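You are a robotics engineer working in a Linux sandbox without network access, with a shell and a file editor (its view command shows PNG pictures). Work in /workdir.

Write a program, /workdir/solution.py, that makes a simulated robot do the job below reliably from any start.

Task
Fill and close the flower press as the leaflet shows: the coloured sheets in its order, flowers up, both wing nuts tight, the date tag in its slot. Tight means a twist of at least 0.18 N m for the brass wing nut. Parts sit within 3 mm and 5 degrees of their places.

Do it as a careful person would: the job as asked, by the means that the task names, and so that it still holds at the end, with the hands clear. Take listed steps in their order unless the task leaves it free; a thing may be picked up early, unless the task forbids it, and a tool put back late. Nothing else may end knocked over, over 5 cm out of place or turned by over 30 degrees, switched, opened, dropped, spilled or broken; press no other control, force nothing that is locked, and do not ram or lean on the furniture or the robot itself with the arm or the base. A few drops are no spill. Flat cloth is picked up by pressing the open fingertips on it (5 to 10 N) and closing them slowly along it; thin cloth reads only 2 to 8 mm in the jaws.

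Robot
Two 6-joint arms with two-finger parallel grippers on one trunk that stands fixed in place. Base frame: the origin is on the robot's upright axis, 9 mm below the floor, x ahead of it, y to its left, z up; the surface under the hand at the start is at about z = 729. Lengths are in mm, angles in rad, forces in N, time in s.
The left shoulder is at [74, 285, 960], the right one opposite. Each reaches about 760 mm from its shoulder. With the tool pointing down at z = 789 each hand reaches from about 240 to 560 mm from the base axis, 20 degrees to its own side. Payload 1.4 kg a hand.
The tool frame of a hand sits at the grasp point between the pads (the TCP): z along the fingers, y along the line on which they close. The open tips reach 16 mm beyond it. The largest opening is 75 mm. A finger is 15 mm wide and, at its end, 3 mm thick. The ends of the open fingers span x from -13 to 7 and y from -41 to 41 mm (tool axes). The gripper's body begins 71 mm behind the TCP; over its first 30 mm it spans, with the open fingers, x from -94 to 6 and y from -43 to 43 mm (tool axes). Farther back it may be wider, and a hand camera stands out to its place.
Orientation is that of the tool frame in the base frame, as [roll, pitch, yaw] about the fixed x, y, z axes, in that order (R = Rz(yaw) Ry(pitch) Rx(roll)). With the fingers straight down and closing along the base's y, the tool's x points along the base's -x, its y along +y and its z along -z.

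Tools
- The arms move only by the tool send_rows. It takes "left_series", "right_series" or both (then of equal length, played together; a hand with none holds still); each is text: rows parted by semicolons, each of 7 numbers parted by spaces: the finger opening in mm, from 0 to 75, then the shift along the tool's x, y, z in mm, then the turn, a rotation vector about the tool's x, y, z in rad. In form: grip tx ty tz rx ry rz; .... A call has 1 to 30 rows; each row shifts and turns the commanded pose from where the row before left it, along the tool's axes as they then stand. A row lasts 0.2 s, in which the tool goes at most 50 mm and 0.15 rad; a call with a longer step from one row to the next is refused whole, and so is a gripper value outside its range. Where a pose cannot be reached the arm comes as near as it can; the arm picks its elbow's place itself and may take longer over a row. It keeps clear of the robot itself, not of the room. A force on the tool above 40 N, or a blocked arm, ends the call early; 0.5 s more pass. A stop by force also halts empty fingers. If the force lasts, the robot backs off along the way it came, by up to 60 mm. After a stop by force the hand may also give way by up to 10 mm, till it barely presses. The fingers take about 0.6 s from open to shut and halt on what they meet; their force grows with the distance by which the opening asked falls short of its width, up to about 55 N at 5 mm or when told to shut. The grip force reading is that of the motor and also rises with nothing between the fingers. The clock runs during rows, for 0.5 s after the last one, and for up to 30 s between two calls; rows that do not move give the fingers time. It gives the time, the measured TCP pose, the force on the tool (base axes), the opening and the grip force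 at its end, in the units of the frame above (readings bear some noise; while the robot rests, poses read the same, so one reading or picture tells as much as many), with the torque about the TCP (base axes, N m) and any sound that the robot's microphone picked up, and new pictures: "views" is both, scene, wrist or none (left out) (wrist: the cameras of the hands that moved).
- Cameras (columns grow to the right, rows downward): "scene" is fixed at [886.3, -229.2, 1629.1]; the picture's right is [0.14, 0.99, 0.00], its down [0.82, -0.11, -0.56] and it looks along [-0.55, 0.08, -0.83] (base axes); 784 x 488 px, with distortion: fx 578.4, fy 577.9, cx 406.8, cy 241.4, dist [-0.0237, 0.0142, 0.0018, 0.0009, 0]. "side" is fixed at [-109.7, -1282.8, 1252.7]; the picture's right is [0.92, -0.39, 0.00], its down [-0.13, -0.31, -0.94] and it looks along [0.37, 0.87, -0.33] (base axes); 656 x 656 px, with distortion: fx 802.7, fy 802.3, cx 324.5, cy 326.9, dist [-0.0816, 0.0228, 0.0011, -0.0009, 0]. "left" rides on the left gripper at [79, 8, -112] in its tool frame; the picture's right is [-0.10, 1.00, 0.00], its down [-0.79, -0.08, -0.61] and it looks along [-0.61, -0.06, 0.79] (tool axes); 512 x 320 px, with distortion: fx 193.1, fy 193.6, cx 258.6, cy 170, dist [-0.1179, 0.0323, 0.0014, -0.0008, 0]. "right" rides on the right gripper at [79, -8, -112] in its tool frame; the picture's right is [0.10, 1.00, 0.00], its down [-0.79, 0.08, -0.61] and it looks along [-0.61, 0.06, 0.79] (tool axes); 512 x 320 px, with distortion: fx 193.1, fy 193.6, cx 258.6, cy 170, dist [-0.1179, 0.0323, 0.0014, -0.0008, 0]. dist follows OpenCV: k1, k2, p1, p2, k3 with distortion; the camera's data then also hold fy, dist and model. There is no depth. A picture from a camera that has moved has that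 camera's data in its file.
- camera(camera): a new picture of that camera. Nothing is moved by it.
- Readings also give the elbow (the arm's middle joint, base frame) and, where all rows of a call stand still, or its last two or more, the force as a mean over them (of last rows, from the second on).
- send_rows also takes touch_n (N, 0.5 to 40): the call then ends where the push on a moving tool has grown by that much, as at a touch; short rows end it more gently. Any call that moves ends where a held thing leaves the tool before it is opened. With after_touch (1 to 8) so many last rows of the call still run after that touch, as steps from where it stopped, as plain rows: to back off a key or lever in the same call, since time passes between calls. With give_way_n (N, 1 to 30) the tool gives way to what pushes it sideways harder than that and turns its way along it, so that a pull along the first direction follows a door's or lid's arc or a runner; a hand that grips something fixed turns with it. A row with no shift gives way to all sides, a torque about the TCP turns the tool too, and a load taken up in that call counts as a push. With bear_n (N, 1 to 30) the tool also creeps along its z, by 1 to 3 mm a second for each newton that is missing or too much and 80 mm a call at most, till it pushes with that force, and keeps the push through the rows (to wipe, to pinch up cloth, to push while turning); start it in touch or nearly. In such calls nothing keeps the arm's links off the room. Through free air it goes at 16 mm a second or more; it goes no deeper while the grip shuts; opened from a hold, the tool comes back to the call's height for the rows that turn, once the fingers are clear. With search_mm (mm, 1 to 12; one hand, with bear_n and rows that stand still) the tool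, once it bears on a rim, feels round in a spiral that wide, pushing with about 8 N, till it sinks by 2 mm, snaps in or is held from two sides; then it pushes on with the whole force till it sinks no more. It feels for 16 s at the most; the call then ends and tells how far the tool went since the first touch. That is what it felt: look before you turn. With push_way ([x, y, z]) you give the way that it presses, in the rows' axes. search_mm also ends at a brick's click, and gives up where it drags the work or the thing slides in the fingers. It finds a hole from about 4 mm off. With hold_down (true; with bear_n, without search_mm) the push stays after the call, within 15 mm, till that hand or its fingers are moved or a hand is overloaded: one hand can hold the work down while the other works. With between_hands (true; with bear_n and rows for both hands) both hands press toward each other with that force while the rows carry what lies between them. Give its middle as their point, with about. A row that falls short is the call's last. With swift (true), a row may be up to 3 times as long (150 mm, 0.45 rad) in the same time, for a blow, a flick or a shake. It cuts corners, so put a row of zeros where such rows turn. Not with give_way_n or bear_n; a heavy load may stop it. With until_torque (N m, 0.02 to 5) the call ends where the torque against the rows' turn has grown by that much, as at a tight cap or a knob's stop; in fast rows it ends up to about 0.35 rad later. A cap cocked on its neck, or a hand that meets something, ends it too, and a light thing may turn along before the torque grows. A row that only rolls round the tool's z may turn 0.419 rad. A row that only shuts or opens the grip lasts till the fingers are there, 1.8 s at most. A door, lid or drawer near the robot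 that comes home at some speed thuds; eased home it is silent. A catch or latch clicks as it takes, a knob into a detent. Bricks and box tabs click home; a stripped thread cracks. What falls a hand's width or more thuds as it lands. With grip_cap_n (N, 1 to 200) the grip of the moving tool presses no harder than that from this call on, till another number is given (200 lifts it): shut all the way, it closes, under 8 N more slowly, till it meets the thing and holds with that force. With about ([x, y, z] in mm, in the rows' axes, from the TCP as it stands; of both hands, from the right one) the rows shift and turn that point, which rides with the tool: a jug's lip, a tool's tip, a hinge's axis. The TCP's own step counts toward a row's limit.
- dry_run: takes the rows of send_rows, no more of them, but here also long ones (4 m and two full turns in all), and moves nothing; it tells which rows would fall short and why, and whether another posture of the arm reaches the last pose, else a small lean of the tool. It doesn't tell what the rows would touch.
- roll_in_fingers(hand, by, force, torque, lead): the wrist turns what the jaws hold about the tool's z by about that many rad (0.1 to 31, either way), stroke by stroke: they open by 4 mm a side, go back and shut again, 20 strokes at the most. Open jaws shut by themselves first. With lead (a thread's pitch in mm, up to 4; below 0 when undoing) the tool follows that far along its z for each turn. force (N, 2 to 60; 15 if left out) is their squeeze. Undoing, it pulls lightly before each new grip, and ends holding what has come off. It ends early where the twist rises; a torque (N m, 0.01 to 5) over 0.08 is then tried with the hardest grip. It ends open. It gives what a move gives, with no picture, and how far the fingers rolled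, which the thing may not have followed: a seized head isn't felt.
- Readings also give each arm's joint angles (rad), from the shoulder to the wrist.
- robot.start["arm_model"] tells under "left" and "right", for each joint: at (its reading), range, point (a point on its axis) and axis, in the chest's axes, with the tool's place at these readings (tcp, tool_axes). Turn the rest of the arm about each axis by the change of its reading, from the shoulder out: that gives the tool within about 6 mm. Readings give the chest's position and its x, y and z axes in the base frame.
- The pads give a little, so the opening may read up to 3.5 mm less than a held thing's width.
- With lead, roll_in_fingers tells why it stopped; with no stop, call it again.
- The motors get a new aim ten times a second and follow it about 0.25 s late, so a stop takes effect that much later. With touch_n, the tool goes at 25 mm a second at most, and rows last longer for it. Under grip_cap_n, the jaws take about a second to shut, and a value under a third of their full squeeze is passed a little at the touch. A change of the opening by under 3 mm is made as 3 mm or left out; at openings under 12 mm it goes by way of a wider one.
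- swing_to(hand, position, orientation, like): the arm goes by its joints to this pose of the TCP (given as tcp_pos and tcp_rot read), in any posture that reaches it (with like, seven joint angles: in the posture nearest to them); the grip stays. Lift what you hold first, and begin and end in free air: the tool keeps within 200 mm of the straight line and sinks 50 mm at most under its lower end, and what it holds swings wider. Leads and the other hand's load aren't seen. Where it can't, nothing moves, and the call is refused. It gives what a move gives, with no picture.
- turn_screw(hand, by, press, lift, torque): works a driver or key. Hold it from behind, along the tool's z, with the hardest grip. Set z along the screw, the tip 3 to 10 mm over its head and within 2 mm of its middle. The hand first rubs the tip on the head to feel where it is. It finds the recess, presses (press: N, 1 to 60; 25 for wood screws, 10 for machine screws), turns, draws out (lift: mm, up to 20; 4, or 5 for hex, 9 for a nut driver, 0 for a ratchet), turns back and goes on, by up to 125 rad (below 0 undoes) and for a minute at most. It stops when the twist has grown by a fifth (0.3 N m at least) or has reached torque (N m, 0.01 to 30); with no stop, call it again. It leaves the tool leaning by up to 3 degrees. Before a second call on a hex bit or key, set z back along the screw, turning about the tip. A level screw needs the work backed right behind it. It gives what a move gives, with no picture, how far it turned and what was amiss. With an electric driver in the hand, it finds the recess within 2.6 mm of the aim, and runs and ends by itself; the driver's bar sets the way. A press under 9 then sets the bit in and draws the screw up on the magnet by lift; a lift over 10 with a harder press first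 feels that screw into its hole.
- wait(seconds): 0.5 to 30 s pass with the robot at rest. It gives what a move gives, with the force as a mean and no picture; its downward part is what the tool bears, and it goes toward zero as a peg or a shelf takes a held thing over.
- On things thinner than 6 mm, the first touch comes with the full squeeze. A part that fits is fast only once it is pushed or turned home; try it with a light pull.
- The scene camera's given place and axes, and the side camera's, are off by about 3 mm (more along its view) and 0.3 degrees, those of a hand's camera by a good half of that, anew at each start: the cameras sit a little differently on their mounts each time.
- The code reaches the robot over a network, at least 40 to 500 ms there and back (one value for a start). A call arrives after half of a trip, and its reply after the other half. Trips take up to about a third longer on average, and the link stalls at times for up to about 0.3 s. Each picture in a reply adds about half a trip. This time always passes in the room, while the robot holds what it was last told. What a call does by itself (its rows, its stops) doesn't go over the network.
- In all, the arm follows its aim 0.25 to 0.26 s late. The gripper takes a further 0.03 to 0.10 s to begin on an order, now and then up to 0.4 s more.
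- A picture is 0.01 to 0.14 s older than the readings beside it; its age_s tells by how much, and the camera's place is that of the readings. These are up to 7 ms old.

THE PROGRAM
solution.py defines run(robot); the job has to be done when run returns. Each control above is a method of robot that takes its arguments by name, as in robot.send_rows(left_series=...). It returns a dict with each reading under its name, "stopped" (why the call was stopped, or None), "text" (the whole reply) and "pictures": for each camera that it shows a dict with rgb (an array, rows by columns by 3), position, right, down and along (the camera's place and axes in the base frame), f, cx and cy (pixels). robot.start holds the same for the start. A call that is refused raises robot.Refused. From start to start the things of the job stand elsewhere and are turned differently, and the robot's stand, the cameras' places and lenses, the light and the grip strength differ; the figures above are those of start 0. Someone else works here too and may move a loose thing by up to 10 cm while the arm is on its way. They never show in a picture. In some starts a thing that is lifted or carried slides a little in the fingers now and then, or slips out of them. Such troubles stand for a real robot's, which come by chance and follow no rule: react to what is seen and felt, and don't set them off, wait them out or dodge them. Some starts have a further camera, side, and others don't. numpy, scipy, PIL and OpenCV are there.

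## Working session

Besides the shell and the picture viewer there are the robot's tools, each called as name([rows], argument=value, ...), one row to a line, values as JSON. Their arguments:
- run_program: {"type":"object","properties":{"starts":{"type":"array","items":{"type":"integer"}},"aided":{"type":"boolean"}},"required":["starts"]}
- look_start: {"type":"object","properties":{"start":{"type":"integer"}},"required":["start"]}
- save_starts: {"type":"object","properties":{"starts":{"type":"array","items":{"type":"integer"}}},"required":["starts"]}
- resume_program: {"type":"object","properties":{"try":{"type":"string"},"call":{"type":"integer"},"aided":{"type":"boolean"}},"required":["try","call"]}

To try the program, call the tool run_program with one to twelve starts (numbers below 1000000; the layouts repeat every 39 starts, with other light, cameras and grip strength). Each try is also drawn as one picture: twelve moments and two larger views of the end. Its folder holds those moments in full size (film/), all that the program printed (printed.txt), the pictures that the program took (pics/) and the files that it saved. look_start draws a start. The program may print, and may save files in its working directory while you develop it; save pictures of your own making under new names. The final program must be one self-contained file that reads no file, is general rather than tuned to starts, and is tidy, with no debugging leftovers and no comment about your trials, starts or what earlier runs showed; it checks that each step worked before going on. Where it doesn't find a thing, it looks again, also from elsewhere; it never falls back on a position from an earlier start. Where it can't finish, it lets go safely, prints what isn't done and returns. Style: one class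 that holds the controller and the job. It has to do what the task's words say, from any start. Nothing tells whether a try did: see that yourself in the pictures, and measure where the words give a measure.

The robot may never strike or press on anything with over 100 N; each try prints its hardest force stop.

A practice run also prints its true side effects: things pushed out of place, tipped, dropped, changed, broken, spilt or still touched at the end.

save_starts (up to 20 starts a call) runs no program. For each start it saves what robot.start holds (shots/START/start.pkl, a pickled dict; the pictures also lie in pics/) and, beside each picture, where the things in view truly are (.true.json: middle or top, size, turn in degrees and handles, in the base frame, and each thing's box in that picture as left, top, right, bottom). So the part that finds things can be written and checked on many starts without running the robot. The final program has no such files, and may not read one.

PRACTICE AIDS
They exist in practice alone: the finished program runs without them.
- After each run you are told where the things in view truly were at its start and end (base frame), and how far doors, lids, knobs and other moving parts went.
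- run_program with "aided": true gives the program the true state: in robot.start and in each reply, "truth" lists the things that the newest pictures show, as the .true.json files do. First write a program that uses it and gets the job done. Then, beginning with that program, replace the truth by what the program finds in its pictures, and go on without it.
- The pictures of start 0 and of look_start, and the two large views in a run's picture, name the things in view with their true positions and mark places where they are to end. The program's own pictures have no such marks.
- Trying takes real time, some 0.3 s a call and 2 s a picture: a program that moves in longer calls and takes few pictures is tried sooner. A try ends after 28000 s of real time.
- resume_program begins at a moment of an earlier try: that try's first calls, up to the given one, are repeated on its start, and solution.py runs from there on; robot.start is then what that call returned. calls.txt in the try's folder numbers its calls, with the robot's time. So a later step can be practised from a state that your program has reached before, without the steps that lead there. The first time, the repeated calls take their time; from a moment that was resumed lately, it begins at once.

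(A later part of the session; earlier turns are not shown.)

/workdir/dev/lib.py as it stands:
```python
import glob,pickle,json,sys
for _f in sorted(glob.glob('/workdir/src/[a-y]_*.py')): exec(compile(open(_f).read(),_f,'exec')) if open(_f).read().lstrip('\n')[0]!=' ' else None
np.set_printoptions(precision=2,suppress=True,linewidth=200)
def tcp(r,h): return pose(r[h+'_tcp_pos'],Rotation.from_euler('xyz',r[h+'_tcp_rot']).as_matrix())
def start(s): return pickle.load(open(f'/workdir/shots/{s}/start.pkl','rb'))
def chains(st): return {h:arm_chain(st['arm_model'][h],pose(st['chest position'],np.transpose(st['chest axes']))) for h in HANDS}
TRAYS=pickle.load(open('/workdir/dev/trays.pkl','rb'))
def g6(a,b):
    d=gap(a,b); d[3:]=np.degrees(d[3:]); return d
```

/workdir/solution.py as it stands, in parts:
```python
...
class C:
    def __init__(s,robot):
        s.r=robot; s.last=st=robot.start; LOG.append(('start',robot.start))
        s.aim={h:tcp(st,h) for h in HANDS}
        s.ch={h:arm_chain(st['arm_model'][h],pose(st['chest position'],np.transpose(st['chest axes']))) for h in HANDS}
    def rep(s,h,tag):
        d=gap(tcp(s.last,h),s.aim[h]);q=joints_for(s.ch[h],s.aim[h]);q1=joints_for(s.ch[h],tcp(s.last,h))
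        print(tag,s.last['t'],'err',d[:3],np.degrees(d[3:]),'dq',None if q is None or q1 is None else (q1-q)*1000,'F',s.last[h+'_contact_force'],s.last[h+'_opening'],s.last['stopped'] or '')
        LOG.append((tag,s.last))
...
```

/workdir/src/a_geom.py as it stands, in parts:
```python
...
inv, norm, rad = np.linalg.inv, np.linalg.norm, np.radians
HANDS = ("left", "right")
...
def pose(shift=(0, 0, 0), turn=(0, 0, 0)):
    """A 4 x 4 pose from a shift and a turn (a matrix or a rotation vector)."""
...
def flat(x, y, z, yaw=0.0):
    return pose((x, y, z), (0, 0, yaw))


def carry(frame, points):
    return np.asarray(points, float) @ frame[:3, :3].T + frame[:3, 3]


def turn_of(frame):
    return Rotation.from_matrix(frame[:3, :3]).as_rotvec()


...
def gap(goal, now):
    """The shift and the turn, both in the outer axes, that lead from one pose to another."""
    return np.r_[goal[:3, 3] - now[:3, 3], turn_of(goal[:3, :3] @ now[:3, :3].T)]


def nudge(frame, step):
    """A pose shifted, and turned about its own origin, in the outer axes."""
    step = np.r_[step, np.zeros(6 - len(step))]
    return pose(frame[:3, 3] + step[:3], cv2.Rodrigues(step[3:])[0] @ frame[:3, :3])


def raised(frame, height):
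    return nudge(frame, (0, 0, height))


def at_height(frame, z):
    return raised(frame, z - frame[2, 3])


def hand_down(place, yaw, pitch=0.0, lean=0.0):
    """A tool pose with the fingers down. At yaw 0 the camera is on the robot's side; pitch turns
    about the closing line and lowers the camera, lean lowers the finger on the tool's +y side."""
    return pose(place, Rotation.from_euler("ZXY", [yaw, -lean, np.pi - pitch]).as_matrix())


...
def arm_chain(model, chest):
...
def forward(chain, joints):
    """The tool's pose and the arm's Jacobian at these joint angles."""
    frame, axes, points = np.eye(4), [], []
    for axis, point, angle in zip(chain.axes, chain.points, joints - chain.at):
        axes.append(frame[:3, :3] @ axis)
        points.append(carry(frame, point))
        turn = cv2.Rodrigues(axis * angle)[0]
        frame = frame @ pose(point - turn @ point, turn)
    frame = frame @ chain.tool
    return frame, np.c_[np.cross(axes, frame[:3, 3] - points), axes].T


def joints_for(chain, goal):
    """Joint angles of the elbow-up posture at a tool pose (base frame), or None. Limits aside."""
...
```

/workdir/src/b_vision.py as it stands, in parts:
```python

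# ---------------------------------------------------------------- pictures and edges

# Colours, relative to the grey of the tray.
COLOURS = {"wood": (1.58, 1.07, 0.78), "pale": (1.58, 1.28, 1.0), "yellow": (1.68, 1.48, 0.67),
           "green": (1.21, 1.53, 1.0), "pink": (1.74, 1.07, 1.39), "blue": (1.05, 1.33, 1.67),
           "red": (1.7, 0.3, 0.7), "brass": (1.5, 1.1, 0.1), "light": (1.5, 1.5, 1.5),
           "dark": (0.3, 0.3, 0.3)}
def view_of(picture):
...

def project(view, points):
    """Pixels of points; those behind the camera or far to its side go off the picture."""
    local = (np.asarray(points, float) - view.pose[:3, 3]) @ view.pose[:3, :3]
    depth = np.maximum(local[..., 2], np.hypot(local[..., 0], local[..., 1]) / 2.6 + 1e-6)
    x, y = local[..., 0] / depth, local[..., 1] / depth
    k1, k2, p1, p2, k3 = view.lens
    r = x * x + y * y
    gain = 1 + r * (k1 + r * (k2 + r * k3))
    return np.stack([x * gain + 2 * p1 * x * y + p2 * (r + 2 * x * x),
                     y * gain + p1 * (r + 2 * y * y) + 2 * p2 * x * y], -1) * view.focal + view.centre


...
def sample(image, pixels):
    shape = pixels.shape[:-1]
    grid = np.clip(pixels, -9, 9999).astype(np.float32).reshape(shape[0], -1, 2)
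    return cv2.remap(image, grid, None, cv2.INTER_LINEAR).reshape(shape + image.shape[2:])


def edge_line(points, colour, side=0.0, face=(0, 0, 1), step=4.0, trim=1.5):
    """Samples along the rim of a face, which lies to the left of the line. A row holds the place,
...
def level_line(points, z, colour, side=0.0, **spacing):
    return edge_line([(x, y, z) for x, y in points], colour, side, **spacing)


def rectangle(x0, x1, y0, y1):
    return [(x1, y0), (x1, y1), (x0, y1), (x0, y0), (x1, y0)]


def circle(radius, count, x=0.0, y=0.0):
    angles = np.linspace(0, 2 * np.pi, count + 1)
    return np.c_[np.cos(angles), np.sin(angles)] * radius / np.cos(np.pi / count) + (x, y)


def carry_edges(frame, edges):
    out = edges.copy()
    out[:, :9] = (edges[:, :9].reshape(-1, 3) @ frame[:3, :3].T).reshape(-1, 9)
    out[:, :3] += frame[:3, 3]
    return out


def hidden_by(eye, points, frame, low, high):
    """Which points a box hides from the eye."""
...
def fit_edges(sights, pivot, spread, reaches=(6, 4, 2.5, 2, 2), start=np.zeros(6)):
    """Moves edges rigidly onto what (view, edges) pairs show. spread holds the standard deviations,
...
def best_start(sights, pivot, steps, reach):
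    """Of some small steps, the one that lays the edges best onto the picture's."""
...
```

View /workdir/v/m.png

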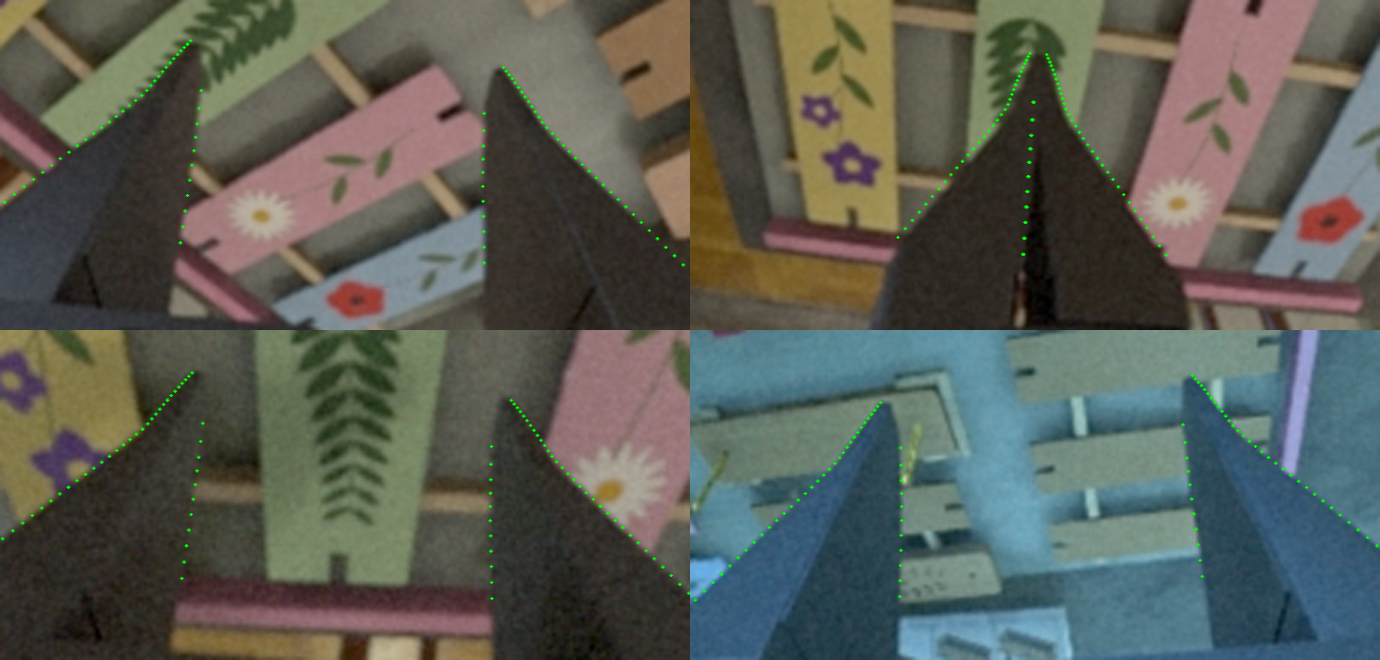

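```bash
cd /workdir; python3 - <<'E'
s=open('src/b_vision.py').read()
s=s.replace('''def project(view, points):''','''def balance(view, grey):
    """Scales the colours so that this one becomes the tray's standard grey."""
    gain = (GREY / np.maximum(grey, 3)).astype(np.float32)
    view.rgb, view.smooth = view.rgb * gain, view.smooth * gain


def project(view, points):''')
s=s.replace('''# Colours, relative to the grey of the tray.
''','''# Pictures are balanced so that the tray is of this grey; colours are given relative to it.
GREY = 60.0
''')
open('src/b_vision.py','w').write(s)
E
cat > src/c_kit.py <<'E'


# ---------------------------------------------------------------- shapes of the kit and the hand

RAIL_TOP, BASE_TOP, STUD_TOP, STUD_Y, TABLE = 10.0, 14.0, 74.3, 78.0, -9.0
TRAY_NEAR, TRAY_FAR, TRAY_SIDE = -178.0, 201.0, 348.0
RACK_X, RACK_Y = (-123.0, -33.0, 57.0, 147.0), 245.0
SIZES = {"spacer": (52, 180, 4), "sheet": (52, 180, 2.4), "top": (60, 200, 12), "base": (60, 200, BASE_TOP),
         "washer": (22, 22, 3), "nut": (13, 31, 15), "tag": (4, 34, 50)}
PLATES = ("spacer", "sheet", "top")
SHEET_COLOURS = ("yellow", "green", "pink", "blue")


def part_edges(kind, colour):
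    z = SIZES[kind][2]
    if kind in ("spacer", "sheet"):
        end = np.array([(26, -90), (26, 90), (3.5, 90), (3.5, 74.5), (-3.5, 74.5), (-3.5, 90), (-26, 90)])
        return np.vstack([level_line(side * end, z, colour, z) for side in (1, -1)])
    if kind == "top":
        holes = [level_line(circle(3.4, 10, 0, y)[::-1], z, colour, trim=0) for y in (STUD_Y, -STUD_Y)]
        return np.vstack(holes + [level_line(rectangle(-30, 30, -100, 100), z, colour, z, trim=7),
                                  level_line(rectangle(-2.6, 2.6, -17.6, 17.6)[::-1], z, colour)])
    if kind == "base":
        return np.vstack([level_line([(30 * s, -66 * s), (30 * s, 66 * s)], z, colour, z) for s in (1, -1)])
    if kind == "washer":
        return level_line(circle(11, 28), z, colour, z, trim=0)
    return np.zeros((0, 13))


def new_part(kind, colour, frame):
    half = np.array(SIZES[kind]) * (0.5, 0.5, 0)
    return SimpleNamespace(kind=kind, colour=colour, pose=frame, edges=part_edges(kind, colour),
                           low=-half, high=half + (0, 0, SIZES[kind][2]), state="loose",
                           name=f"{colour} sheet" if kind == "sheet" else kind)


def tray_edges():
    """What is fixed to the tray: its rims, the rails, the cradle of the press, the tag's holder."""
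    lines = [level_line(rectangle(-122, -104, -24, 24), 10, "pale", 10),
             level_line([(TRAY_NEAR, 340), (TRAY_NEAR, -340)], 0, "light", 9, step=5),
             level_line([(TRAY_FAR, -340), (TRAY_FAR, 340)], 0, "light", 9, step=5)]
    cradle = np.array([(31, 70.5), (38.3, 70.5), (38.3, 108.3), (-38.3, 108.3), (-38.3, 70.5), (-31, 70.5)])
    for side in (1, -1):
        lines.append(level_line(side * cradle, 8, "pale", 8))
        lines.append(level_line(side * np.array([(-165, 348), (165, 348)]), 16, "pink", 16, step=6))
        lines.append(level_line(side * np.array([(165, 360), (-165, 360)]), 16, "pink", 16, step=6))
        for near, far, y in ((-160, 184, -RACK_Y), (57, 195, 0), (-160, 184, RACK_Y)):
            y += 50 * side
            lines.append(level_line(rectangle(near, far, y - 4, y + 4), RAIL_TOP, "pale", 10))
    return np.vstack(lines)


FINGER_Z = (15, 8, 0, -10, -20, -30, -40, -50)
FINGER_THICKNESS = (1.9, 3.4, 4.85, 6.45, 9.95, 14.2, 18.3, 22.3)
FINGER_BACK = (-4.2, -10.6, -17.4, -24, -32, -48, -63, -82)
FINGER_FRONT, FINGER_TIP = 8.2, 16.0


def finger_edges(opening):
    """The fingers' outline as their own camera sees it (tool frame)."""
    lines = []
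    for side in (1, -1):
        outer = [(FINGER_FRONT, side * (opening / 2 + t), z) for z, t in zip(FINGER_Z, FINGER_THICKNESS)]
        inner = [(x, side * (opening / 2 + 0.14), z) for z, x in zip(FINGER_Z[:4], FINGER_BACK)]
        lines.append(edge_line(outer, "dark", face=(-side, 0, 0), step=2, trim=0))
        if opening > 20:
            lines.append(edge_line(inner, "dark", face=(0, -1, 0), step=4, trim=0))
    return np.vstack(lines)


def finger_points(opening, side):
    """Corners of one finger (tool frame)."""
    rows = zip((FINGER_TIP,) + FINGER_Z[1:] + (-66,), FINGER_THICKNESS + (23,), FINGER_BACK + (-94,))
    return np.array([(x, side * (opening / 2 + y), z) for z, thickness, back in rows
                     for x in (7.2, back) for y in (0, thickness)])


def box_points(low, high, step):
    axes = [np.linspace(a, b, int(np.ceil((b - a) / step)) + 1) for a, b in zip(low, high)]
    return np.stack(np.meshgrid(*axes, indexing="ij"), -1).reshape(-1, 3)


def blank(view, points, margin=3):
    """Marks what a convex body covers as not to be looked at."""
    hull = cv2.convexHull(np.clip(project(view, points), -2000, 2000).round().astype(np.int32))
    cv2.fillConvexPoly(view.free, hull, 0)
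    if margin:
        cv2.polylines(view.free, [hull], True, 0, 2 * margin)


def blank_hand(view, tool, opening, margin=3):
    for side in (1, -1):
        corners = carry(tool, finger_points(opening, side))
        for first in range(0, len(corners) - 4, 4):
            blank(view, corners[first:first + 8], margin)
    blank(view, carry(tool, box_points((-94, -62, -105), (8, 62, -66), 40)), margin)


def tray_grey(view):
    """The median colour of the bare tray, or None if too little of it is in view."""
    points = box_points((-170, -340, 0), (195, 340, 0), 7)
    x, y = points[:, 0], abs(points[:, 1])
    points = points[((y > 115) & (y < 148)) | ((x < -48) & (y < 148)) | (x < -160) | (x > 185)]
    pixels = project(view, points)
    colours = sample(view.smooth, pixels)[sample(view.free, pixels) > 0.99]
    return np.median(colours, 0) if len(colours) > 25 else None


def likeness(rgb, colour):
    """How near the hue of each pixel is to a colour's, from 0 to 1."""
    wanted = np.array(COLOURS[colour], np.float32)
    total = rgb.sum(-1, keepdims=True)
    off = norm((rgb + 2) / (total + 6) - wanted / wanted.sum(), axis=-1)
    return np.exp(-0.5 * (off / 0.04) ** 2) * np.clip(total[..., 0] / (2 * GREY), 0, 1)


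def plan_of(view, low, high, z, step):
    """The picture as seen from straight above, on the level z: colours, what is in view, places."""
    x, y = np.meshgrid(np.arange(low[0], high[0], step), np.arange(low[1], high[1], step), indexing="ij")
    places = np.stack([x, y, np.full(x.shape, z)], -1)
    pixels = project(view, places)
    return sample(view.smooth, pixels), sample(view.free, pixels) > 0.99, places


def rack_places():
    """Where the kit's flat parts are laid out: (kind, pose)."""
    places = [(kind, x, y) for x in RACK_X for kind, y in (("spacer", RACK_Y), ("sheet", -RACK_Y))]
    return [(kind, flat(x, y, RAIL_TOP)) for kind, x, y in places + [("spacer", 85, 0), ("top", 167, 0)]]


def colour_on(view, frame, z):
    """How much a plate at this pose looks like wood and like each of the sheets."""
    pixels = project(view, carry(frame, box_points((-20, -70, z), (20, 70, z), 5)))
    colours, free = sample(view.smooth, pixels), sample(view.free, pixels)
    return np.array([(likeness(colours, name) * free).mean() for name in ("wood",) + SHEET_COLOURS])


def find_tray(picture, level):
    """The tray's pose in the base frame from one fixed camera, and how many edges bear it out."""
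    view, step = view_of(picture), 5.0
    colours, free, places = plan_of(view, (-100, -750), (950, 700), level + RAIL_TOP, step)
    middle = free & (abs(places[..., 0] - 450) < 250) & (abs(places[..., 1]) < 400)
    if middle.sum() < 100:
        return None, 0
    grey = np.median(colours[middle] / (colours[middle].mean(1, keepdims=True) + 1), 0)
    colours = colours * (GREY / grey / np.median(colours[middle])).astype(np.float32)
    tint = norm(colours - colours.mean(2, keepdims=True), axis=2) + 0.3 * colours.mean(2)
    blur = lambda image: cv2.GaussianBlur(image.astype(np.float32), (0, 0), 5)
    tint = np.clip(tint - blur(tint * free) / (blur(free) + 1e-3), -8, 8) * free
    plates = rack_places() + [("base", flat(0, 0, 0))]
    guesses = []
    for yaw in rad(np.arange(-30, 31, 2)):
        pattern = np.zeros((121, 161), np.float32)
        for kind, frame in plates:
            corners = np.array(SIZES[kind]) / 2 * [(1, 1, 0), (1, -1, 0), (-1, -1, 0), (-1, 1, 0)]
            corners = carry(flat(0, 0, 0, yaw) @ frame, corners)[:, 1::-1] / step + (80, 60)
            cv2.fillConvexPoly(pattern, corners.round().astype(np.int32), 1)
        score = cv2.matchTemplate(tint.astype(np.float32), pattern - blur(pattern), cv2.TM_CCORR)
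        row, column = np.unravel_index(score.argmax(), score.shape)
        guesses.append((score.max(), flat(*places[row + 60, column + 80, :2], level, yaw)))
    tray = max(guesses, key=lambda guess: guess[0])[1]
    view.pose = inv(tray) @ view.pose
    grey = tray_grey(view)
    if grey is None:
        return None, 0
    balance(view, grey)
    names = ("wood",) + SHEET_COLOURS
    edges = [carry_edges(frame, part_edges(kind, names[colour_on(view, frame, 3).argmax()]))
             for kind, frame in plates]
    fit = fit_edges([(view, np.vstack(edges + [tray_edges()]))], np.zeros(3),
                    (15, 15, 15, 1e-4, 1e-4, 0.05), (6, 6, 4, 2.5, 2, 2))
    return tray @ fit.motion, fit.found * (fit.share > 0.4)
E
cd dev; cat > t_tray.py <<'E'
from lib import *
import time
rng=np.random.default_rng(0)
E=np.vstack([tray_edges()]+[carry_edges(f,part_edges(k,'wood' if k!='sheet' else SHEET_COLOURS[RACK_X.index(f[0,3])])) for k,f in rack_places()])
for s in range(40):
    st=start(s);o=''
    for c in('scene','side'):
        if c in st['pictures']:
            T,n=find_tray(st['pictures'][c],730);o+=f' {c} {n:4.0f} {None if T is None else g6(T,TRAYS[s])[[0,1,2,5]].round().astype(int)}'.ljust(28)
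    for h in HANDS:
        v=view_of(st['pictures'][h]);v.pose=inv(TRAYS[s])@v.pose;tool=inv(TRAYS[s])@tcp(st,h);blank_hand(v,tool,75,6)
        g=tray_grey(v)
        if g is None: continue
        balance(v,g);S=[(v,E)];piv=tool[:3,3];sp=np.array([5,5,5,.06,.06,.06])
        f=fit_edges(S,piv,sp*2,(10,6,4,2.5,2,2),best_start(S,piv,rng.normal(size=(8000,6))*sp,60))
        o+=f' {h[0]} {f.found:4.0f} {f.share:.2f} {f.step[:3].round().astype(int)}{np.degrees(f.step[3:]).round().astype(int)}'.ljust(38)
    print(s,o)
E
time python3 t_tray.py
```

```text
0  scene  909 [-5  7 -7  0]    side  520 [ 2  0 -1  0]     l  477 0.77 [ 2 -5  1][ 0 -1 -1]      r  640 0.83 [-2 -2  0][0 2 2]        
1  scene  723 [-1  4  2  0]    side  580 [-3 -3  0  0]     l  494 0.80 [-1 -1  0][0 4 2]         r  210 0.72 [-1 -6 -1][ 1 -3  1]     
2  scene  598 [-3  4  1  0]    side  430 [-10 -11   8   0] l  368 0.78 [ -6 -11   4][-5  0  4]   r  289 0.83 [-1  4 -2][-2 -2 -2]     
3  scene  668 [-5  0  0  0]    side  553 [-1  2 -8  0]     l  582 0.80 [ 0  3 -3][0 5 2]         r  471 0.79 [-1 -2  0][-1  0  0]     
4  scene  595 [-2 -3 -1  0]    side  468 [-2  4 -3  0]     l  331 0.78 [-3 -5  3][-3  1  2]      r  330 0.85 [-2 -1  3][1 0 1]        
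5  scene  539 [-2  2 -1  0]    side  424 [1 7 3 0]         l  409 0.75 [-2 -1 -1][-3  2  2]      r  528 0.84 [-3 -3 -2][0 1 1]        
6  scene  649 [-10  -3  -1   0] side  913 [-2  0 -3  0]     l  660 0.83 [-2 -4  1][ 0 -1 -2]      r  512 0.82 [-1 -9  2][-1  3  0]     
7  scene  672 [ 3 -3  1  0]    side  470 [ 2 -1  3  0]     l  614 0.79 [-4 -2  2][-1  0 -2]      r  543 0.83 [-1  3  2][ 4  1 -7]     
8  scene  702 [-7  5 -4  0]    side  376 [-2 -5  1  0]     l  603 0.83 [ 1 -1 -1][2 0 0]         r  531 0.84 [-1  4  2][-1 -5  3]     
9  scene  677 [-1 -5  0  0]    side  403 [ 5  3 -2  0]     l  536 0.78 [-1 -7  3][ 0 -2  0]      r  661 0.83 [-3 -6  0][ 0  3 -2]     
10  scene  660 [-3  0 -1  0]    side  549 [-2  2  1  0]     l  475 0.74 [-1 -4 -3][-2 -1 -1]      r  541 0.82 [-1 -3 -2][0 2 1]        
11  scene  697 [ 2 -2  9  0]    side  568 [-1 -1 -4  0]     l  643 0.80 [-2 -5 -1][ 0 -2 -7]      r  618 0.83 [ 0 -4 -2][0 2 1]        
12  scene  777 [ 1 -2 -3  0]    side  511 [-4 -4  3  0]     l  556 0.80 [-5 -1  0][-2  2  0]      r  672 0.82 [-2  0  0][ 1 -1 -2]     
13  scene  779 [4 6 0 0]        side  499 [-2 -5  0  0]     l  381 0.80 [-7 -8  3][-4 -1  7]      r  257 0.76 [1 4 0][2 3 1]           
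14  scene  784 [-6 -3 -3  0]    side  482 [-2  0 -6  0]     l  550 0.79 [-2 -1 -1][2 0 0]         r  637 0.85 [-7 11  2][ 3 -1 -3]     
15  scene  832 [-2 -1  2  0]    side  454 [ 0 -1 -4  0]     l  614 0.81 [-6 -4  3][-3  0  6]      r  664 0.83 [-1  3 -2][ 2  0 -2]     
16  scene  838 [-3  2 -5  0]    side  478 [-3 -4 -3  0]     l  551 0.80 [-3  1 -3][-2  4  0]      r  400 0.80 [-7 12  2][ 4 -4  0]     
17  scene  666 [ 1  0 -2  0]    side  646 [ 2 -1  1  0]     l  647 0.82 [-1 -5 -7][-3 -2 -1]      r  572 0.82 [-4  8  1][ 2 -2  2]     
18  scene  575 [ 0  0 -8  0]    side  646 [ 0 -3 -5  0]     l  579 0.80 [ 0 -3 -1][ 1 -1 -1]      r  362 0.79 [ 0 -3  2][ 1  1 -2]     
19  scene  838 [ 0 -8 -5  0]    side  582 [ 2  0 -6  0]     l  448 0.78 [ -4 -15  -2][-2 -4  2]   r  324 0.80 [-7 -9  3][-1 -4 -1]     
20  scene  685 [ 0 -1  2  0]    side  621 [ 4 -2  3  0]     l  518 0.80 [ 4  5 -1][3 3 1]         r  674 0.84 [-1 -4  0][-1  3  0]     
21  scene  481 [8 5 8 1]        side  653 [-6  0 -4  0]     l  204 0.67 [-2  4  3][ 3  1 -1]      r  491 0.84 [-6  4  2][ 2 -2  2]     
22  scene  584 [ 1 -1 -7  0]    side  436 [-2  4  2  0]     l  444 0.81 [ 3  5 -2][1 3 2]         r  562 0.85 [-2  2  0][ 1  1 -2]     
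23  scene  733 [ 5 -5  0  0]    side  466 [ 3 -2  0  0]     l  204 0.61 [-5 12 -1][ 1 -4  5]      r  623 0.83 [-1  2 -4][ 1 -3 -1]     
24  scene  550 [ 4 -3  5  0]    side  294 [ 2 -3  9  0]     l  576 0.80 [-1  0 -2][ 0  0 -1]      r  544 0.82 [-5 10  1][ 3 -2  1]     
25  scene  672 [ 1  1 -1  0]    side  611 [-2 -5  2  0]     l  192 0.66 [-3  6  1][ 3 -2 -1]      r  400 0.83 [-2  4 -1][ 2 -3 -1]     
26  scene  617 [-1 -5  5  0]    side  387 [  0 -11   4   0] l  437 0.79 [-1  0 -2][1 0 0]         r  369 0.83 [ 0 -4 -3][ 0  3 -2]     
27  scene  590 [5 1 6 0]        side  467 [-7  0  2  0]     l  579 0.82 [ 0 -2 -5][-1  0  0]      r  395 0.82 [-2  1  0][-1  2  4]     
28  scene  682 [ 0 -2  0  0]    side  484 [-14   1  -2   0] l  285 0.76 [-2  3 -4][ 1 -2  0]      r  630 0.82 [-2 -4 -1][-1  5  0]     
29  scene  836 [ 1 -5 -7  0]    side  446 [-3 -5 -1  0]     l  528 0.80 [-3 -1  0][-1  2  4]      r  243 0.74 [-3  5  2][2 2 1]        
30  scene  852 [ 1  0 -4  0]    side  546 [0 1 0 0]         l  651 0.80 [-1  1  0][-1  2  0]      r  632 0.81 [ 4 -1 -4][ 0  1 -3]     
31  scene  660 [-5  1 -3  0]    side  477 [ 0  5 -1  0]     l  528 0.77 [ 0 -1 -4][-1  0  2]      r  477 0.84 [ 0 -6  0][-2  1  0]     
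32  scene  817 [7 1 4 0]        side  620 [ 2 -3 -3  0]     l  520 0.80 [-2  1  0][ 1  0 -2]      r  578 0.85 [ 0  3 -1][2 0 3]        
33  scene  660 [ 4 -1 -3  0]    side  559 [ 1  1 -3  0]     l  600 0.80 [1 1 0][0 2 0]            r  605 0.85 [-1 -2  1][ 0  1 -1]     
34  scene  670 [ 5  3 -2  0]    side  514 [ 5  0 -3  0]     l  603 0.79 [-6 -7  5][-1 -2  4]      r  584 0.83 [ 4 -2 -2][0 1 3]        
35  scene  750 [-7 -5  5  0]    side  684 [ 0 -5  5  0]     l  443 0.77 [ 2 10  1][2 3 0]         r  646 0.81 [-2 -1  1][1 2 0]        
36  scene  559 [-1  3  0  0]    side  635 [-5 -2  1  0]     l  204 0.72 [ 3 -2 -2][-3  0 -1]      r  473 0.81 [ 3 -2 -1][-3 -1  3]     
37  scene  684 [-1  2  2  0]    side  568 [ 2  4 -2  0]     l  630 0.81 [-1  1 -3][0 3 2]         r  616 0.84 [-1 -3  1][0 1 4]        
38  scene  630 [  4   3 -11   0] side  659 [-5  0 -2  0]     l  481 0.79 [ -4 -10   0][-1 -3  1]   r  409 0.86 [-2  1  3][ 1 -1 -3]     
39  scene  544 [ 5 -2  0  0]    side  504 [ 0  0 -2  0]     l  137 0.39 [-1  5  1][ 2  1 -1]      r  664 0.83 [ 0 -3  0][0 1 1]        
real	0m16.255s
user	0m22.447s
sys	0m0.296s
```

```bash
cd /workdir
cat > src/d_ctrl.py <<'E'


# ---------------------------------------------------------------- the controller and the job

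SAFE_Z = 118.0
# Standard deviations of what a hand's true pose has beyond its reading: the joints' zeros, an offset
# of the tool, an offset of the whole arm, sag with reach, and a rest that changes as the arm moves.
ERROR_SPREAD = np.r_[0.02, 0.02, 0.03, 0.05, 0.05, 0.05, [2] * 3, [0.02] * 3, [6] * 3, [0.01] * 3,
                     [0.01] * 3, [0.9] * 3, [0.006] * 3]


class FlowerPress:
    def __init__(self, robot):
        self.robot, self.reply = robot, robot.start
        self.random = np.random.default_rng(1)
        self.tray = np.eye(4)
        self.fixed = tray_edges()
        self.parts = []
        self.arms = [self.new_arm(name) for name in HANDS]

    def new_arm(self, name):
        start = self.robot.start
        chest = pose(start["chest position"], np.transpose(start["chest axes"]))
        arm = SimpleNamespace(
            name=name, side=1 if name == "left" else -1, chain=arm_chain(start["arm_model"][name], chest),
            error=np.zeros(len(ERROR_SPREAD)), doubt=np.diag(ERROR_SPREAD ** 2), joints=None,
            friction=np.array([[-1.0], [1.0]]) * [0.002, 0.005, 0.005, 0.008, 0.005, 0.007],
            held=None, hold=None, view=None, parked=False)
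        self.take_readings(arm)
        arm.aim, arm.grip = arm.read, min(arm.opening, 75.0)
        arm.told_mount = arm.mount = inv(arm.read) @ view_of(start["pictures"][name]).pose
        return arm

    # ------------------------------------------------------------ where a hand truly is

    def take_readings(self, arm):
        reading = lambda key: np.array(self.reply[f"{arm.name}_{key}"], float)
        arm.read = pose(reading("tcp_pos"), Rotation.from_euler("xyz", reading("tcp_rot")).as_matrix())
        arm.opening, arm.force, arm.torque = float(reading("opening")), reading("contact_force"), reading("torque")
        joints = reading("joint angles")[arm.chain.keep]
        if arm.joints is not None:
            keep = np.ones(len(arm.error))
            keep[-6:] = np.exp(-np.sqrt(norm(joints - arm.joints) / 0.4))
            arm.error = arm.error * keep
            arm.doubt = arm.doubt * np.outer(keep, keep) + np.diag((1 - keep ** 2) * ERROR_SPREAD ** 2)
        arm.joints = joints

    def error_map(self, arm, joints):
        """How each of the arm's error terms shifts and turns the tool (tray axes)."""
        tool, jacobian = forward(arm.chain, joints)
        whole = np.eye(6)
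        whole[:3, 3:] = np.cross(np.eye(3), tool[:3, 3] - self.tray[:3, 3]).T
        reach = norm((tool[:3, 3] - arm.chain.points[0])[:2]) / 200 - 2
        terms = np.c_[jacobian, np.kron(np.eye(2), tool[:3, :3]), whole, jacobian[:, 1:4] * reach]
        return np.c_[np.kron(np.eye(2), self.tray[:3, :3].T) @ terms, np.eye(6)]

    def where(self, arm):
        return nudge(inv(self.tray) @ arm.read, self.error_map(arm, arm.joints) @ arm.error)

    def reading_for(self, arm, goal):
        """The reading at which the tool truly is at the goal."""
        joints = joints_for(arm.chain, self.tray @ goal)
        return self.tray @ nudge(goal, -self.error_map(arm, arm.joints if joints is None else joints) @ arm.error)

    # ------------------------------------------------------------ motion

    def send(self, arm, aims, grip=None, **options):
        """Plays one row for each aim (base frame). Returns why it stopped early, or None."""
        grips = np.broadcast_to(np.clip(arm.grip if grip is None else grip, 0, 75), len(aims))
        for first in range(0, len(aims), 30):
            rows, aim = [], arm.aim
            for goal, opening in zip(aims[first:first + 30], grips[first:]):
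                step, aim = inv(aim) @ goal, goal
                rows.append(" ".join(f"{v:.5f}" for v in (opening, *step[:3, 3], *turn_of(step))))
            self.reply = self.robot.send_rows(**{f"{arm.name}_series": "; ".join(rows)}, **options)
            self.take_readings(arm)
            arm.aim, arm.grip = aim, float(opening)
            if self.reply["stopped"]:
                arm.aim = arm.read
                return self.reply["stopped"]
        return None

    @staticmethod
    def line(start, end, speed, turn_speed=0.6):
        step = gap(end, start)
        count = int(max(norm(step[:3]) / speed, norm(step[3:]) / turn_speed) / 0.2) + 1
        return [nudge(start, step * (k + 1) / count) for k in range(count)]

    def move(self, arm, *goals, speed=120, rest=0, **options):
        """Goes in straight lines through the goals."""
        aims = [arm.aim]
        for goal in goals:
            aims += self.line(aims[-1], self.reading_for(arm, goal), speed)
        return self.send(arm, aims[1:] + aims[-1:] * rest, **options)

    def ease(self, arm, goal, speed=25, rest=2, **options):
        """A short exact move: each joint is aimed beyond its goal by what its friction holds back."""
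        jacobian = forward(arm.chain, arm.joints)[1]
        scale = np.array([1, 1, 1, 200, 200, 200.0])
        scaled = jacobian * scale[:, None]
        to_joints = np.linalg.solve(scaled.T @ scaled + 10 * np.eye(6), scaled.T) * scale
        start, end = arm.read, self.reading_for(arm, goal)
        needed, lead = to_joints @ gap(end, start), to_joints @ gap(arm.aim, start)
        way = (needed > 0).astype(int), np.arange(6)
        lead = np.clip(lead, *arm.friction)
        lead += (arm.friction[way] - lead) * np.clip(abs(needed) / 0.001, 0, 1)
        aims = [nudge(aim, jacobian @ lead) for aim in self.line(start, end, speed, 0.3)]
        stopped = self.send(arm, aims + aims[-1:] * rest, **options)
        if not stopped and rest:
            went = np.sign(needed) * (to_joints @ gap(arm.read, start))
            left = np.clip(to_joints @ gap(arm.aim, arm.read), -0.025, 0.025)
            told = (went > 0.001) | (np.sign(needed) * (left - arm.friction[way]) > 0.001)
            arm.friction[way] += 0.6 * told * (left - arm.friction[way])
        return stopped

    def settle(self, arm, goal, within=0.5, tries=4, **options):
        for _ in range(tries):
            miss = gap(goal, self.where(arm))
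            if norm(miss[:3]) < within and norm(miss[3:]) < within / 50:
                break
            self.ease(arm, goal, **options)

    def set_grip(self, arm, opening, force=200, rest=0):
        self.send(arm, [arm.aim] * (1 + rest), opening, grip_cap_n=force)

    def margin(self, arm, tool):
        """How far (rad) the arm is from its limits at this pose; below zero if it can't get there."""
        joints = joints_for(arm.chain, self.reading_for(arm, tool))
        if joints is None:
            return -1.0
        return min((joints - arm.chain.limits[:, 0]).min(), (arm.chain.limits[:, 1] - joints).min(),
                   (joints[2] - 0.42) / 2)

    def above(self, arm, tool, z):
        """This pose lifted to the level z, and drawn toward the shoulder as far as reach asks."""
        tool = at_height(tool, max(z, tool[2, 3]))
        inward = carry(inv(self.tray), arm.chain.points[0])[:2] - tool[:2, 3]
        for distance in range(0, 50, 8):
            drawn = nudge(tool, distance * inward / norm(inward))
            if self.margin(arm, drawn) > 0.01:
                return drawn
        return tool

    def travel(self, arm, goal, grip=None, rest=2):
        """Goes up, over everything on the tray and down to the goal."""
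        for other in self.arms:
            if other is not arm and not other.parked:
                self.park(other)
        self.cross(arm, goal, grip, rest)
        arm.parked = False

    def cross(self, arm, goal, grip, rest):
        now = self.where(arm)
        level = SAFE_Z + (30 if arm.held and arm.held.kind == "tag" else 0)
        lifted = self.above(arm, now, min(now[2, 3] + 25, level))
        stations = [self.reading_for(arm, station) for station in
                    (lifted, self.above(arm, now, level), self.above(arm, goal, level), goal)]
        speed = 150 if arm.held else 220
        aims = self.line(arm.aim, stations[0], 70) + self.line(*stations[:2], speed)
        rising = len(aims)
        ends = [joints_for(arm.chain, station) for station in stations[1:3]]
        if all(end is not None for end in ends):
            count = int(abs(ends[1] - ends[0]).max() / 0.5) + 1
            for k in range(1, count):
                between = forward(arm.chain, ends[0] + (ends[1] - ends[0]) * k / count)[0]
                lowest = min(stations[1][2, 3], stations[2][2, 3])
                aims += self.line(aims[-1], at_height(between, max(between[2, 3], lowest)), speed, 0.72)
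        aims += self.line(aims[-1], stations[2], speed, 0.72)
        if goal[2, 3] < level:
            aims += aims[-1:] + self.line(*stations[2:], 110)
        aims += aims[-1:] * rest
        grips = [arm.grip] * rising + [arm.grip if grip is None else grip] * (len(aims) - rising)
        if self.send(arm, aims, grips):
            raise RuntimeError(f"the {arm.name} arm was stopped on its way")

    def park(self, arm):
        home = inv(self.tray) @ hand_down((270, 300 * arm.side, self.tray[2, 3] + 200), 0)
        home[1, 3] = 300 if arm.side > 0 else min(home[1, 3], -330)
        self.cross(arm, home, None, 0)
        arm.parked = True

    # ------------------------------------------------------------ looking

    def in_view(self, view, edges, but=None):
        """Those of the edges that no part hides."""
        for part in self.parts:
            if part is not but and part.state != "lost" and len(edges):
                margin = (2, 2, 0) if part.state != "held" else (3, 3, 2)
                edges = edges[~hidden_by(view.pose[:3, 3], edges[:, :3], part.pose,
                                         part.low - margin + (0, 0, 0.3), part.high + margin)]
        return edges

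    def edges_of(self, view, part):
        return self.in_view(view, carry_edges(part.pose, part.edges), part)

    def place_view(self, arm, view):
        tool = self.where(arm)
        view.pose, view.tool = tool @ arm.mount, tool
        if arm.held:
            arm.held.pose = tool @ arm.hold

    def look(self, arm):
        """Takes a picture with a hand's camera and corrects the hand's pose by it."""
        view = arm.view = view_of(self.robot.camera(camera=arm.name)["pictures"][arm.name])
        arm.read, view.opening = view.pose @ inv(arm.told_mount), arm.opening
        self.place_view(arm, view)
        blank_hand(view, view.tool, arm.opening, 7 if arm.mount is arm.told_mount else 2)
        grey = tray_grey(view)
        balance(view, np.median(view.rgb, (0, 1)) if grey is None else grey)
        terms = self.error_map(arm, arm.joints)
        doubt = terms @ arm.doubt @ terms.T
        still = [part for part in self.parts if part.state in ("loose", "placed")]
        sights = [(view, np.vstack([self.in_view(view, self.fixed)] + [self.edges_of(view, p) for p in still]))]
        pivot = view.tool[:3, 3]
        fit = fit_edges(sights, pivot, 9 * doubt)
        if fit.share < 0.8:
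            wide = doubt + np.diag([3, 3, 3, 0.015, 0.015, 0.015]) ** 2
            start = best_start(sights, pivot, self.random.multivariate_normal(np.zeros(6), wide, 8000), 60)
            fit = max(fit, fit_edges(sights, pivot, 9 * wide, (10, 6, 4, 2.5, 2, 2), start), key=lambda f: f.found)
        view.fit, view.sure = fit, fit.share > 0.55 and fit.found > 25
        if view.sure:
            noise = fit.covariance + np.diag([0.1, 0.1, 0.15, 0.001, 0.001, 0.0005]) ** 2
            gain = arm.doubt @ terms.T @ inv(doubt + noise)
            arm.error = arm.error + gain @ gap(inv(fit.motion) @ view.tool, view.tool)
            arm.doubt = arm.doubt - gain @ terms @ arm.doubt
            self.place_view(arm, view)
        return view

    def fit_part(self, part, views, spread, reaches=(6, 4, 2.5, 2, 2), pivot=None):
        pivot = part.pose[:3, 3] if pivot is None else pivot
        return fit_edges([(view, self.edges_of(view, part)) for view in views], pivot, spread, reaches)

    def calibrate(self, arm, views):
        """Finds how the camera sits on the hand from the fingers' outline."""
        sights = []
        for view in views:
            bare = SimpleNamespace(**{**vars(view), "pose": arm.mount, "free": np.ones_like(view.free)})
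            sights.append((bare, finger_edges(view.opening)))
        fit = fit_edges(sights, np.zeros(3), (2, 2, 2, 1e-4, 1e-4, 1e-4), (8, 6, 4, 2.5, 2, 2))
        if fit.share < 0.3:
            raise RuntimeError(f"the {arm.name} camera doesn't show its fingers")
        arm.mount = inv(fit.motion) @ arm.mount
        arm.error[6:9] += fit.step[:3]
        return fit
E
cat > src/z_run.py <<'E'


def run(robot):
    FlowerPress(robot).run()
E
cat > dev/rec.py <<'E'


# ---- development only
import pickle, time, traceback
np.set_printoptions(precision=2, suppress=True, linewidth=200)
def g6(a, b=np.eye(4)):
    d = gap(a, b); d[3:] = np.degrees(d[3:]); return d
def _strip(r):
    r = dict(r); r['pictures'] = {k: {a: b for a, b in p.items() if a != 'rgb'} for k, p in r.get('pictures', {}).items()}; return r
class Rec:
    def __init__(s, robot):
        s.r = robot; s.start = robot.start; s.Refused = robot.Refused; s.log = [('start', {}, _strip(robot.start))]; s.n = 0; s.spent = 0
    def __getattr__(s, name):
        def call(**kw):
            s.n += 1; t = time.time()
            try: r = getattr(s.r, name)(**kw)
            except s.Refused as e:
                s.log.append((name, kw, str(e))); raise
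            s.spent += time.time() - t
            s.log.append((name, kw, _strip(r)))
            if r.get('stopped'): print('  STOP', s.n, r['stopped'])
            return r
        return call
_run = run
def run(robot):
    r = Rec(robot); t = time.time()
    try: globals().get('experiment', _run)(r)
    except Exception: traceback.print_exc(); print(traceback.format_exc()[-900:])
    finally:
        pickle.dump(r.log, open('log.pkl', 'wb')); print('calls', r.n, 'real %.0f s, of it robot %.0f s' % (time.time() - t, r.spent))
E
cat > dev/build.sh <<'E'
#!/bin/bash
cd /workdir
if [ "$1" = final ]; then cat src/[a-z]_*.py > solution.py; else cat src/[a-z]_*.py dev/rec.py "$@" > solution.py; fi
python3 -m py_compile solution.py && wc -l solution.py
E
chmod +x dev/build.sh
cat > dev/lib.py <<'E'
import glob,pickle,json,sys,os
_src=''.join(open(f).read() for f in sorted(glob.glob('/workdir/src/[a-y]_*.py')));open('/workdir/dev/_all.py','w').write(_src)
exec(compile(_src,'/workdir/dev/_all.py','exec'))
np.set_printoptions(precision=2,suppress=True,linewidth=200)
def tcp(r,h): return pose(r[h+'_tcp_pos'],Rotation.from_euler('xyz',r[h+'_tcp_rot']).as_matrix())
def start(s): return pickle.load(open(f'/workdir/shots/{s}/start.pkl','rb'))
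def chains(st): return {h:arm_chain(st['arm_model'][h],pose(st['chest position'],np.transpose(st['chest axes']))) for h in HANDS}
TRAYS=pickle.load(open('/workdir/dev/trays.pkl','rb'))
def g6(a,b=np.eye(4)):
    d=gap(a,b); d[3:]=np.degrees(d[3:]); return d
E
cat > dev/exp3.py <<'E'
def L(s,arm,tag=''):
    b=s.where(arm);r=arm.read;v=s.look(arm);f=v.fit
    print(f'{s.robot.n} look {tag} {f.found:.0f} {f.share:.2f} innov',-f.step[:3],-np.degrees(f.step[3:]),'sd',np.sqrt(np.diag(f.covariance))[:3],'creep %.1f'%norm(gap(arm.read,r)[:3]));return v
def boot(robot):
    s=FlowerPress(robot)
    s.tray,n=find_tray(robot.start['pictures']['scene'],730)
    for k,f in rack_places(): s.parts.append(new_part(k,'wood' if k!='sheet' else SHEET_COLOURS[RACK_X.index(f[0,3])],f))
    s.parts+=[new_part('base','wood',flat(0,0,0)),new_part('tag','red',flat(-113,0,0))]+[new_part('washer','brass',flat(-113,y,9)) for y in(55,-55)]
    for arm in s.arms:
        V=[]
        for (x,y,z,yaw),g in (((-60,230,190,0),75),((-30,245,125,70),40),((-70,80,125,0),10)):
            s.travel(arm,hand_down((x,y*arm.side,z),rad(yaw*arm.side)),g);V.append(L(s,arm,arm.name))
        f=s.calibrate(arm,V);print('mount',f.step[:3],f.share)
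    return s
def experiment(robot):
    s=boot(robot);arm=s.arms[1]
    T=hand_down((0,-100,110),rad(-80));s.travel(arm,T,70);L(s,arm)
    rng=np.random.default_rng(0)
    for k in range(10):
        T=nudge(T,np.r_[rng.normal(size=3)*2,rng.normal(size=3)*.008] if k%3 else (0,0,-10));o=[]
        for i in range(3): s.ease(arm,T);o.append(g6(s.where(arm),T).round(1))
        print(*o);L(s,arm)
    print(arm.friction*1000)
    z=BASE_TOP
    for part in [p for p in s.parts if p.colour in('green','yellow')]:
        G=hand_down((0,0,10),rad(-90))
        s.travel(arm,raised(part.pose@G,30),68);v=L(s,arm,'pre')
        f=s.fit_part(part,[v],(5,5,.1,1e-3,1e-3,.05));print('part',f.step[:3],f.share)
        s.ease(arm,raised(part.pose@G,12),50);L(s,arm);s.settle(arm,part.pose@G,.8);L(s,arm)
        s.set_grip(arm,0,5,rest=5);print(arm.opening,s.reply['right_grasp_force']);s.set_grip(arm,0,5,rest=3);print(arm.opening,s.reply['right_grasp_force'])
        arm.held=part;part.state='held';arm.hold=inv(s.where(arm))@part.pose
        def H():
            v=L(s,arm);f=s.fit_part(part,[v],(3,3,3,.03,.03,.03));part.pose=f.motion@part.pose;arm.hold=inv(v.tool)@part.pose;print('   held',f.step[:3],np.degrees(f.step[3:]),round(f.share,2),'at',g6(part.pose))
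        H();s.move(arm,raised(s.where(arm),30),speed=50);H()
        s.travel(arm,flat(0,0,STUD_TOP+18)@inv(arm.hold));H()
        for h in (10,4,3,3,-3,-10,-25,-45):
            s.ease(arm,flat(0,0,STUD_TOP+h)@inv(arm.hold));H();print('   F',arm.force)
        s.set_grip(arm,68);arm.held=None;part.state='placed';part.pose=flat(0,0,z);z+=2.4
        s.move(arm,raised(s.where(arm),40),rest=2);v=L(s,arm);f=s.fit_part(part,[v],(3,3,3,.03,.03,.03));print('placed',f.step[:3],np.degrees(f.step[3:]),f.share)
    print(arm.error[:6],arm.error[6:12],arm.error[12:])
E
dev/build.sh dev/exp3.py; df -h /workdir | tail -1
```

```text
800 solution.py
/dev/vda        252G  1.8G   80G   3% /
```

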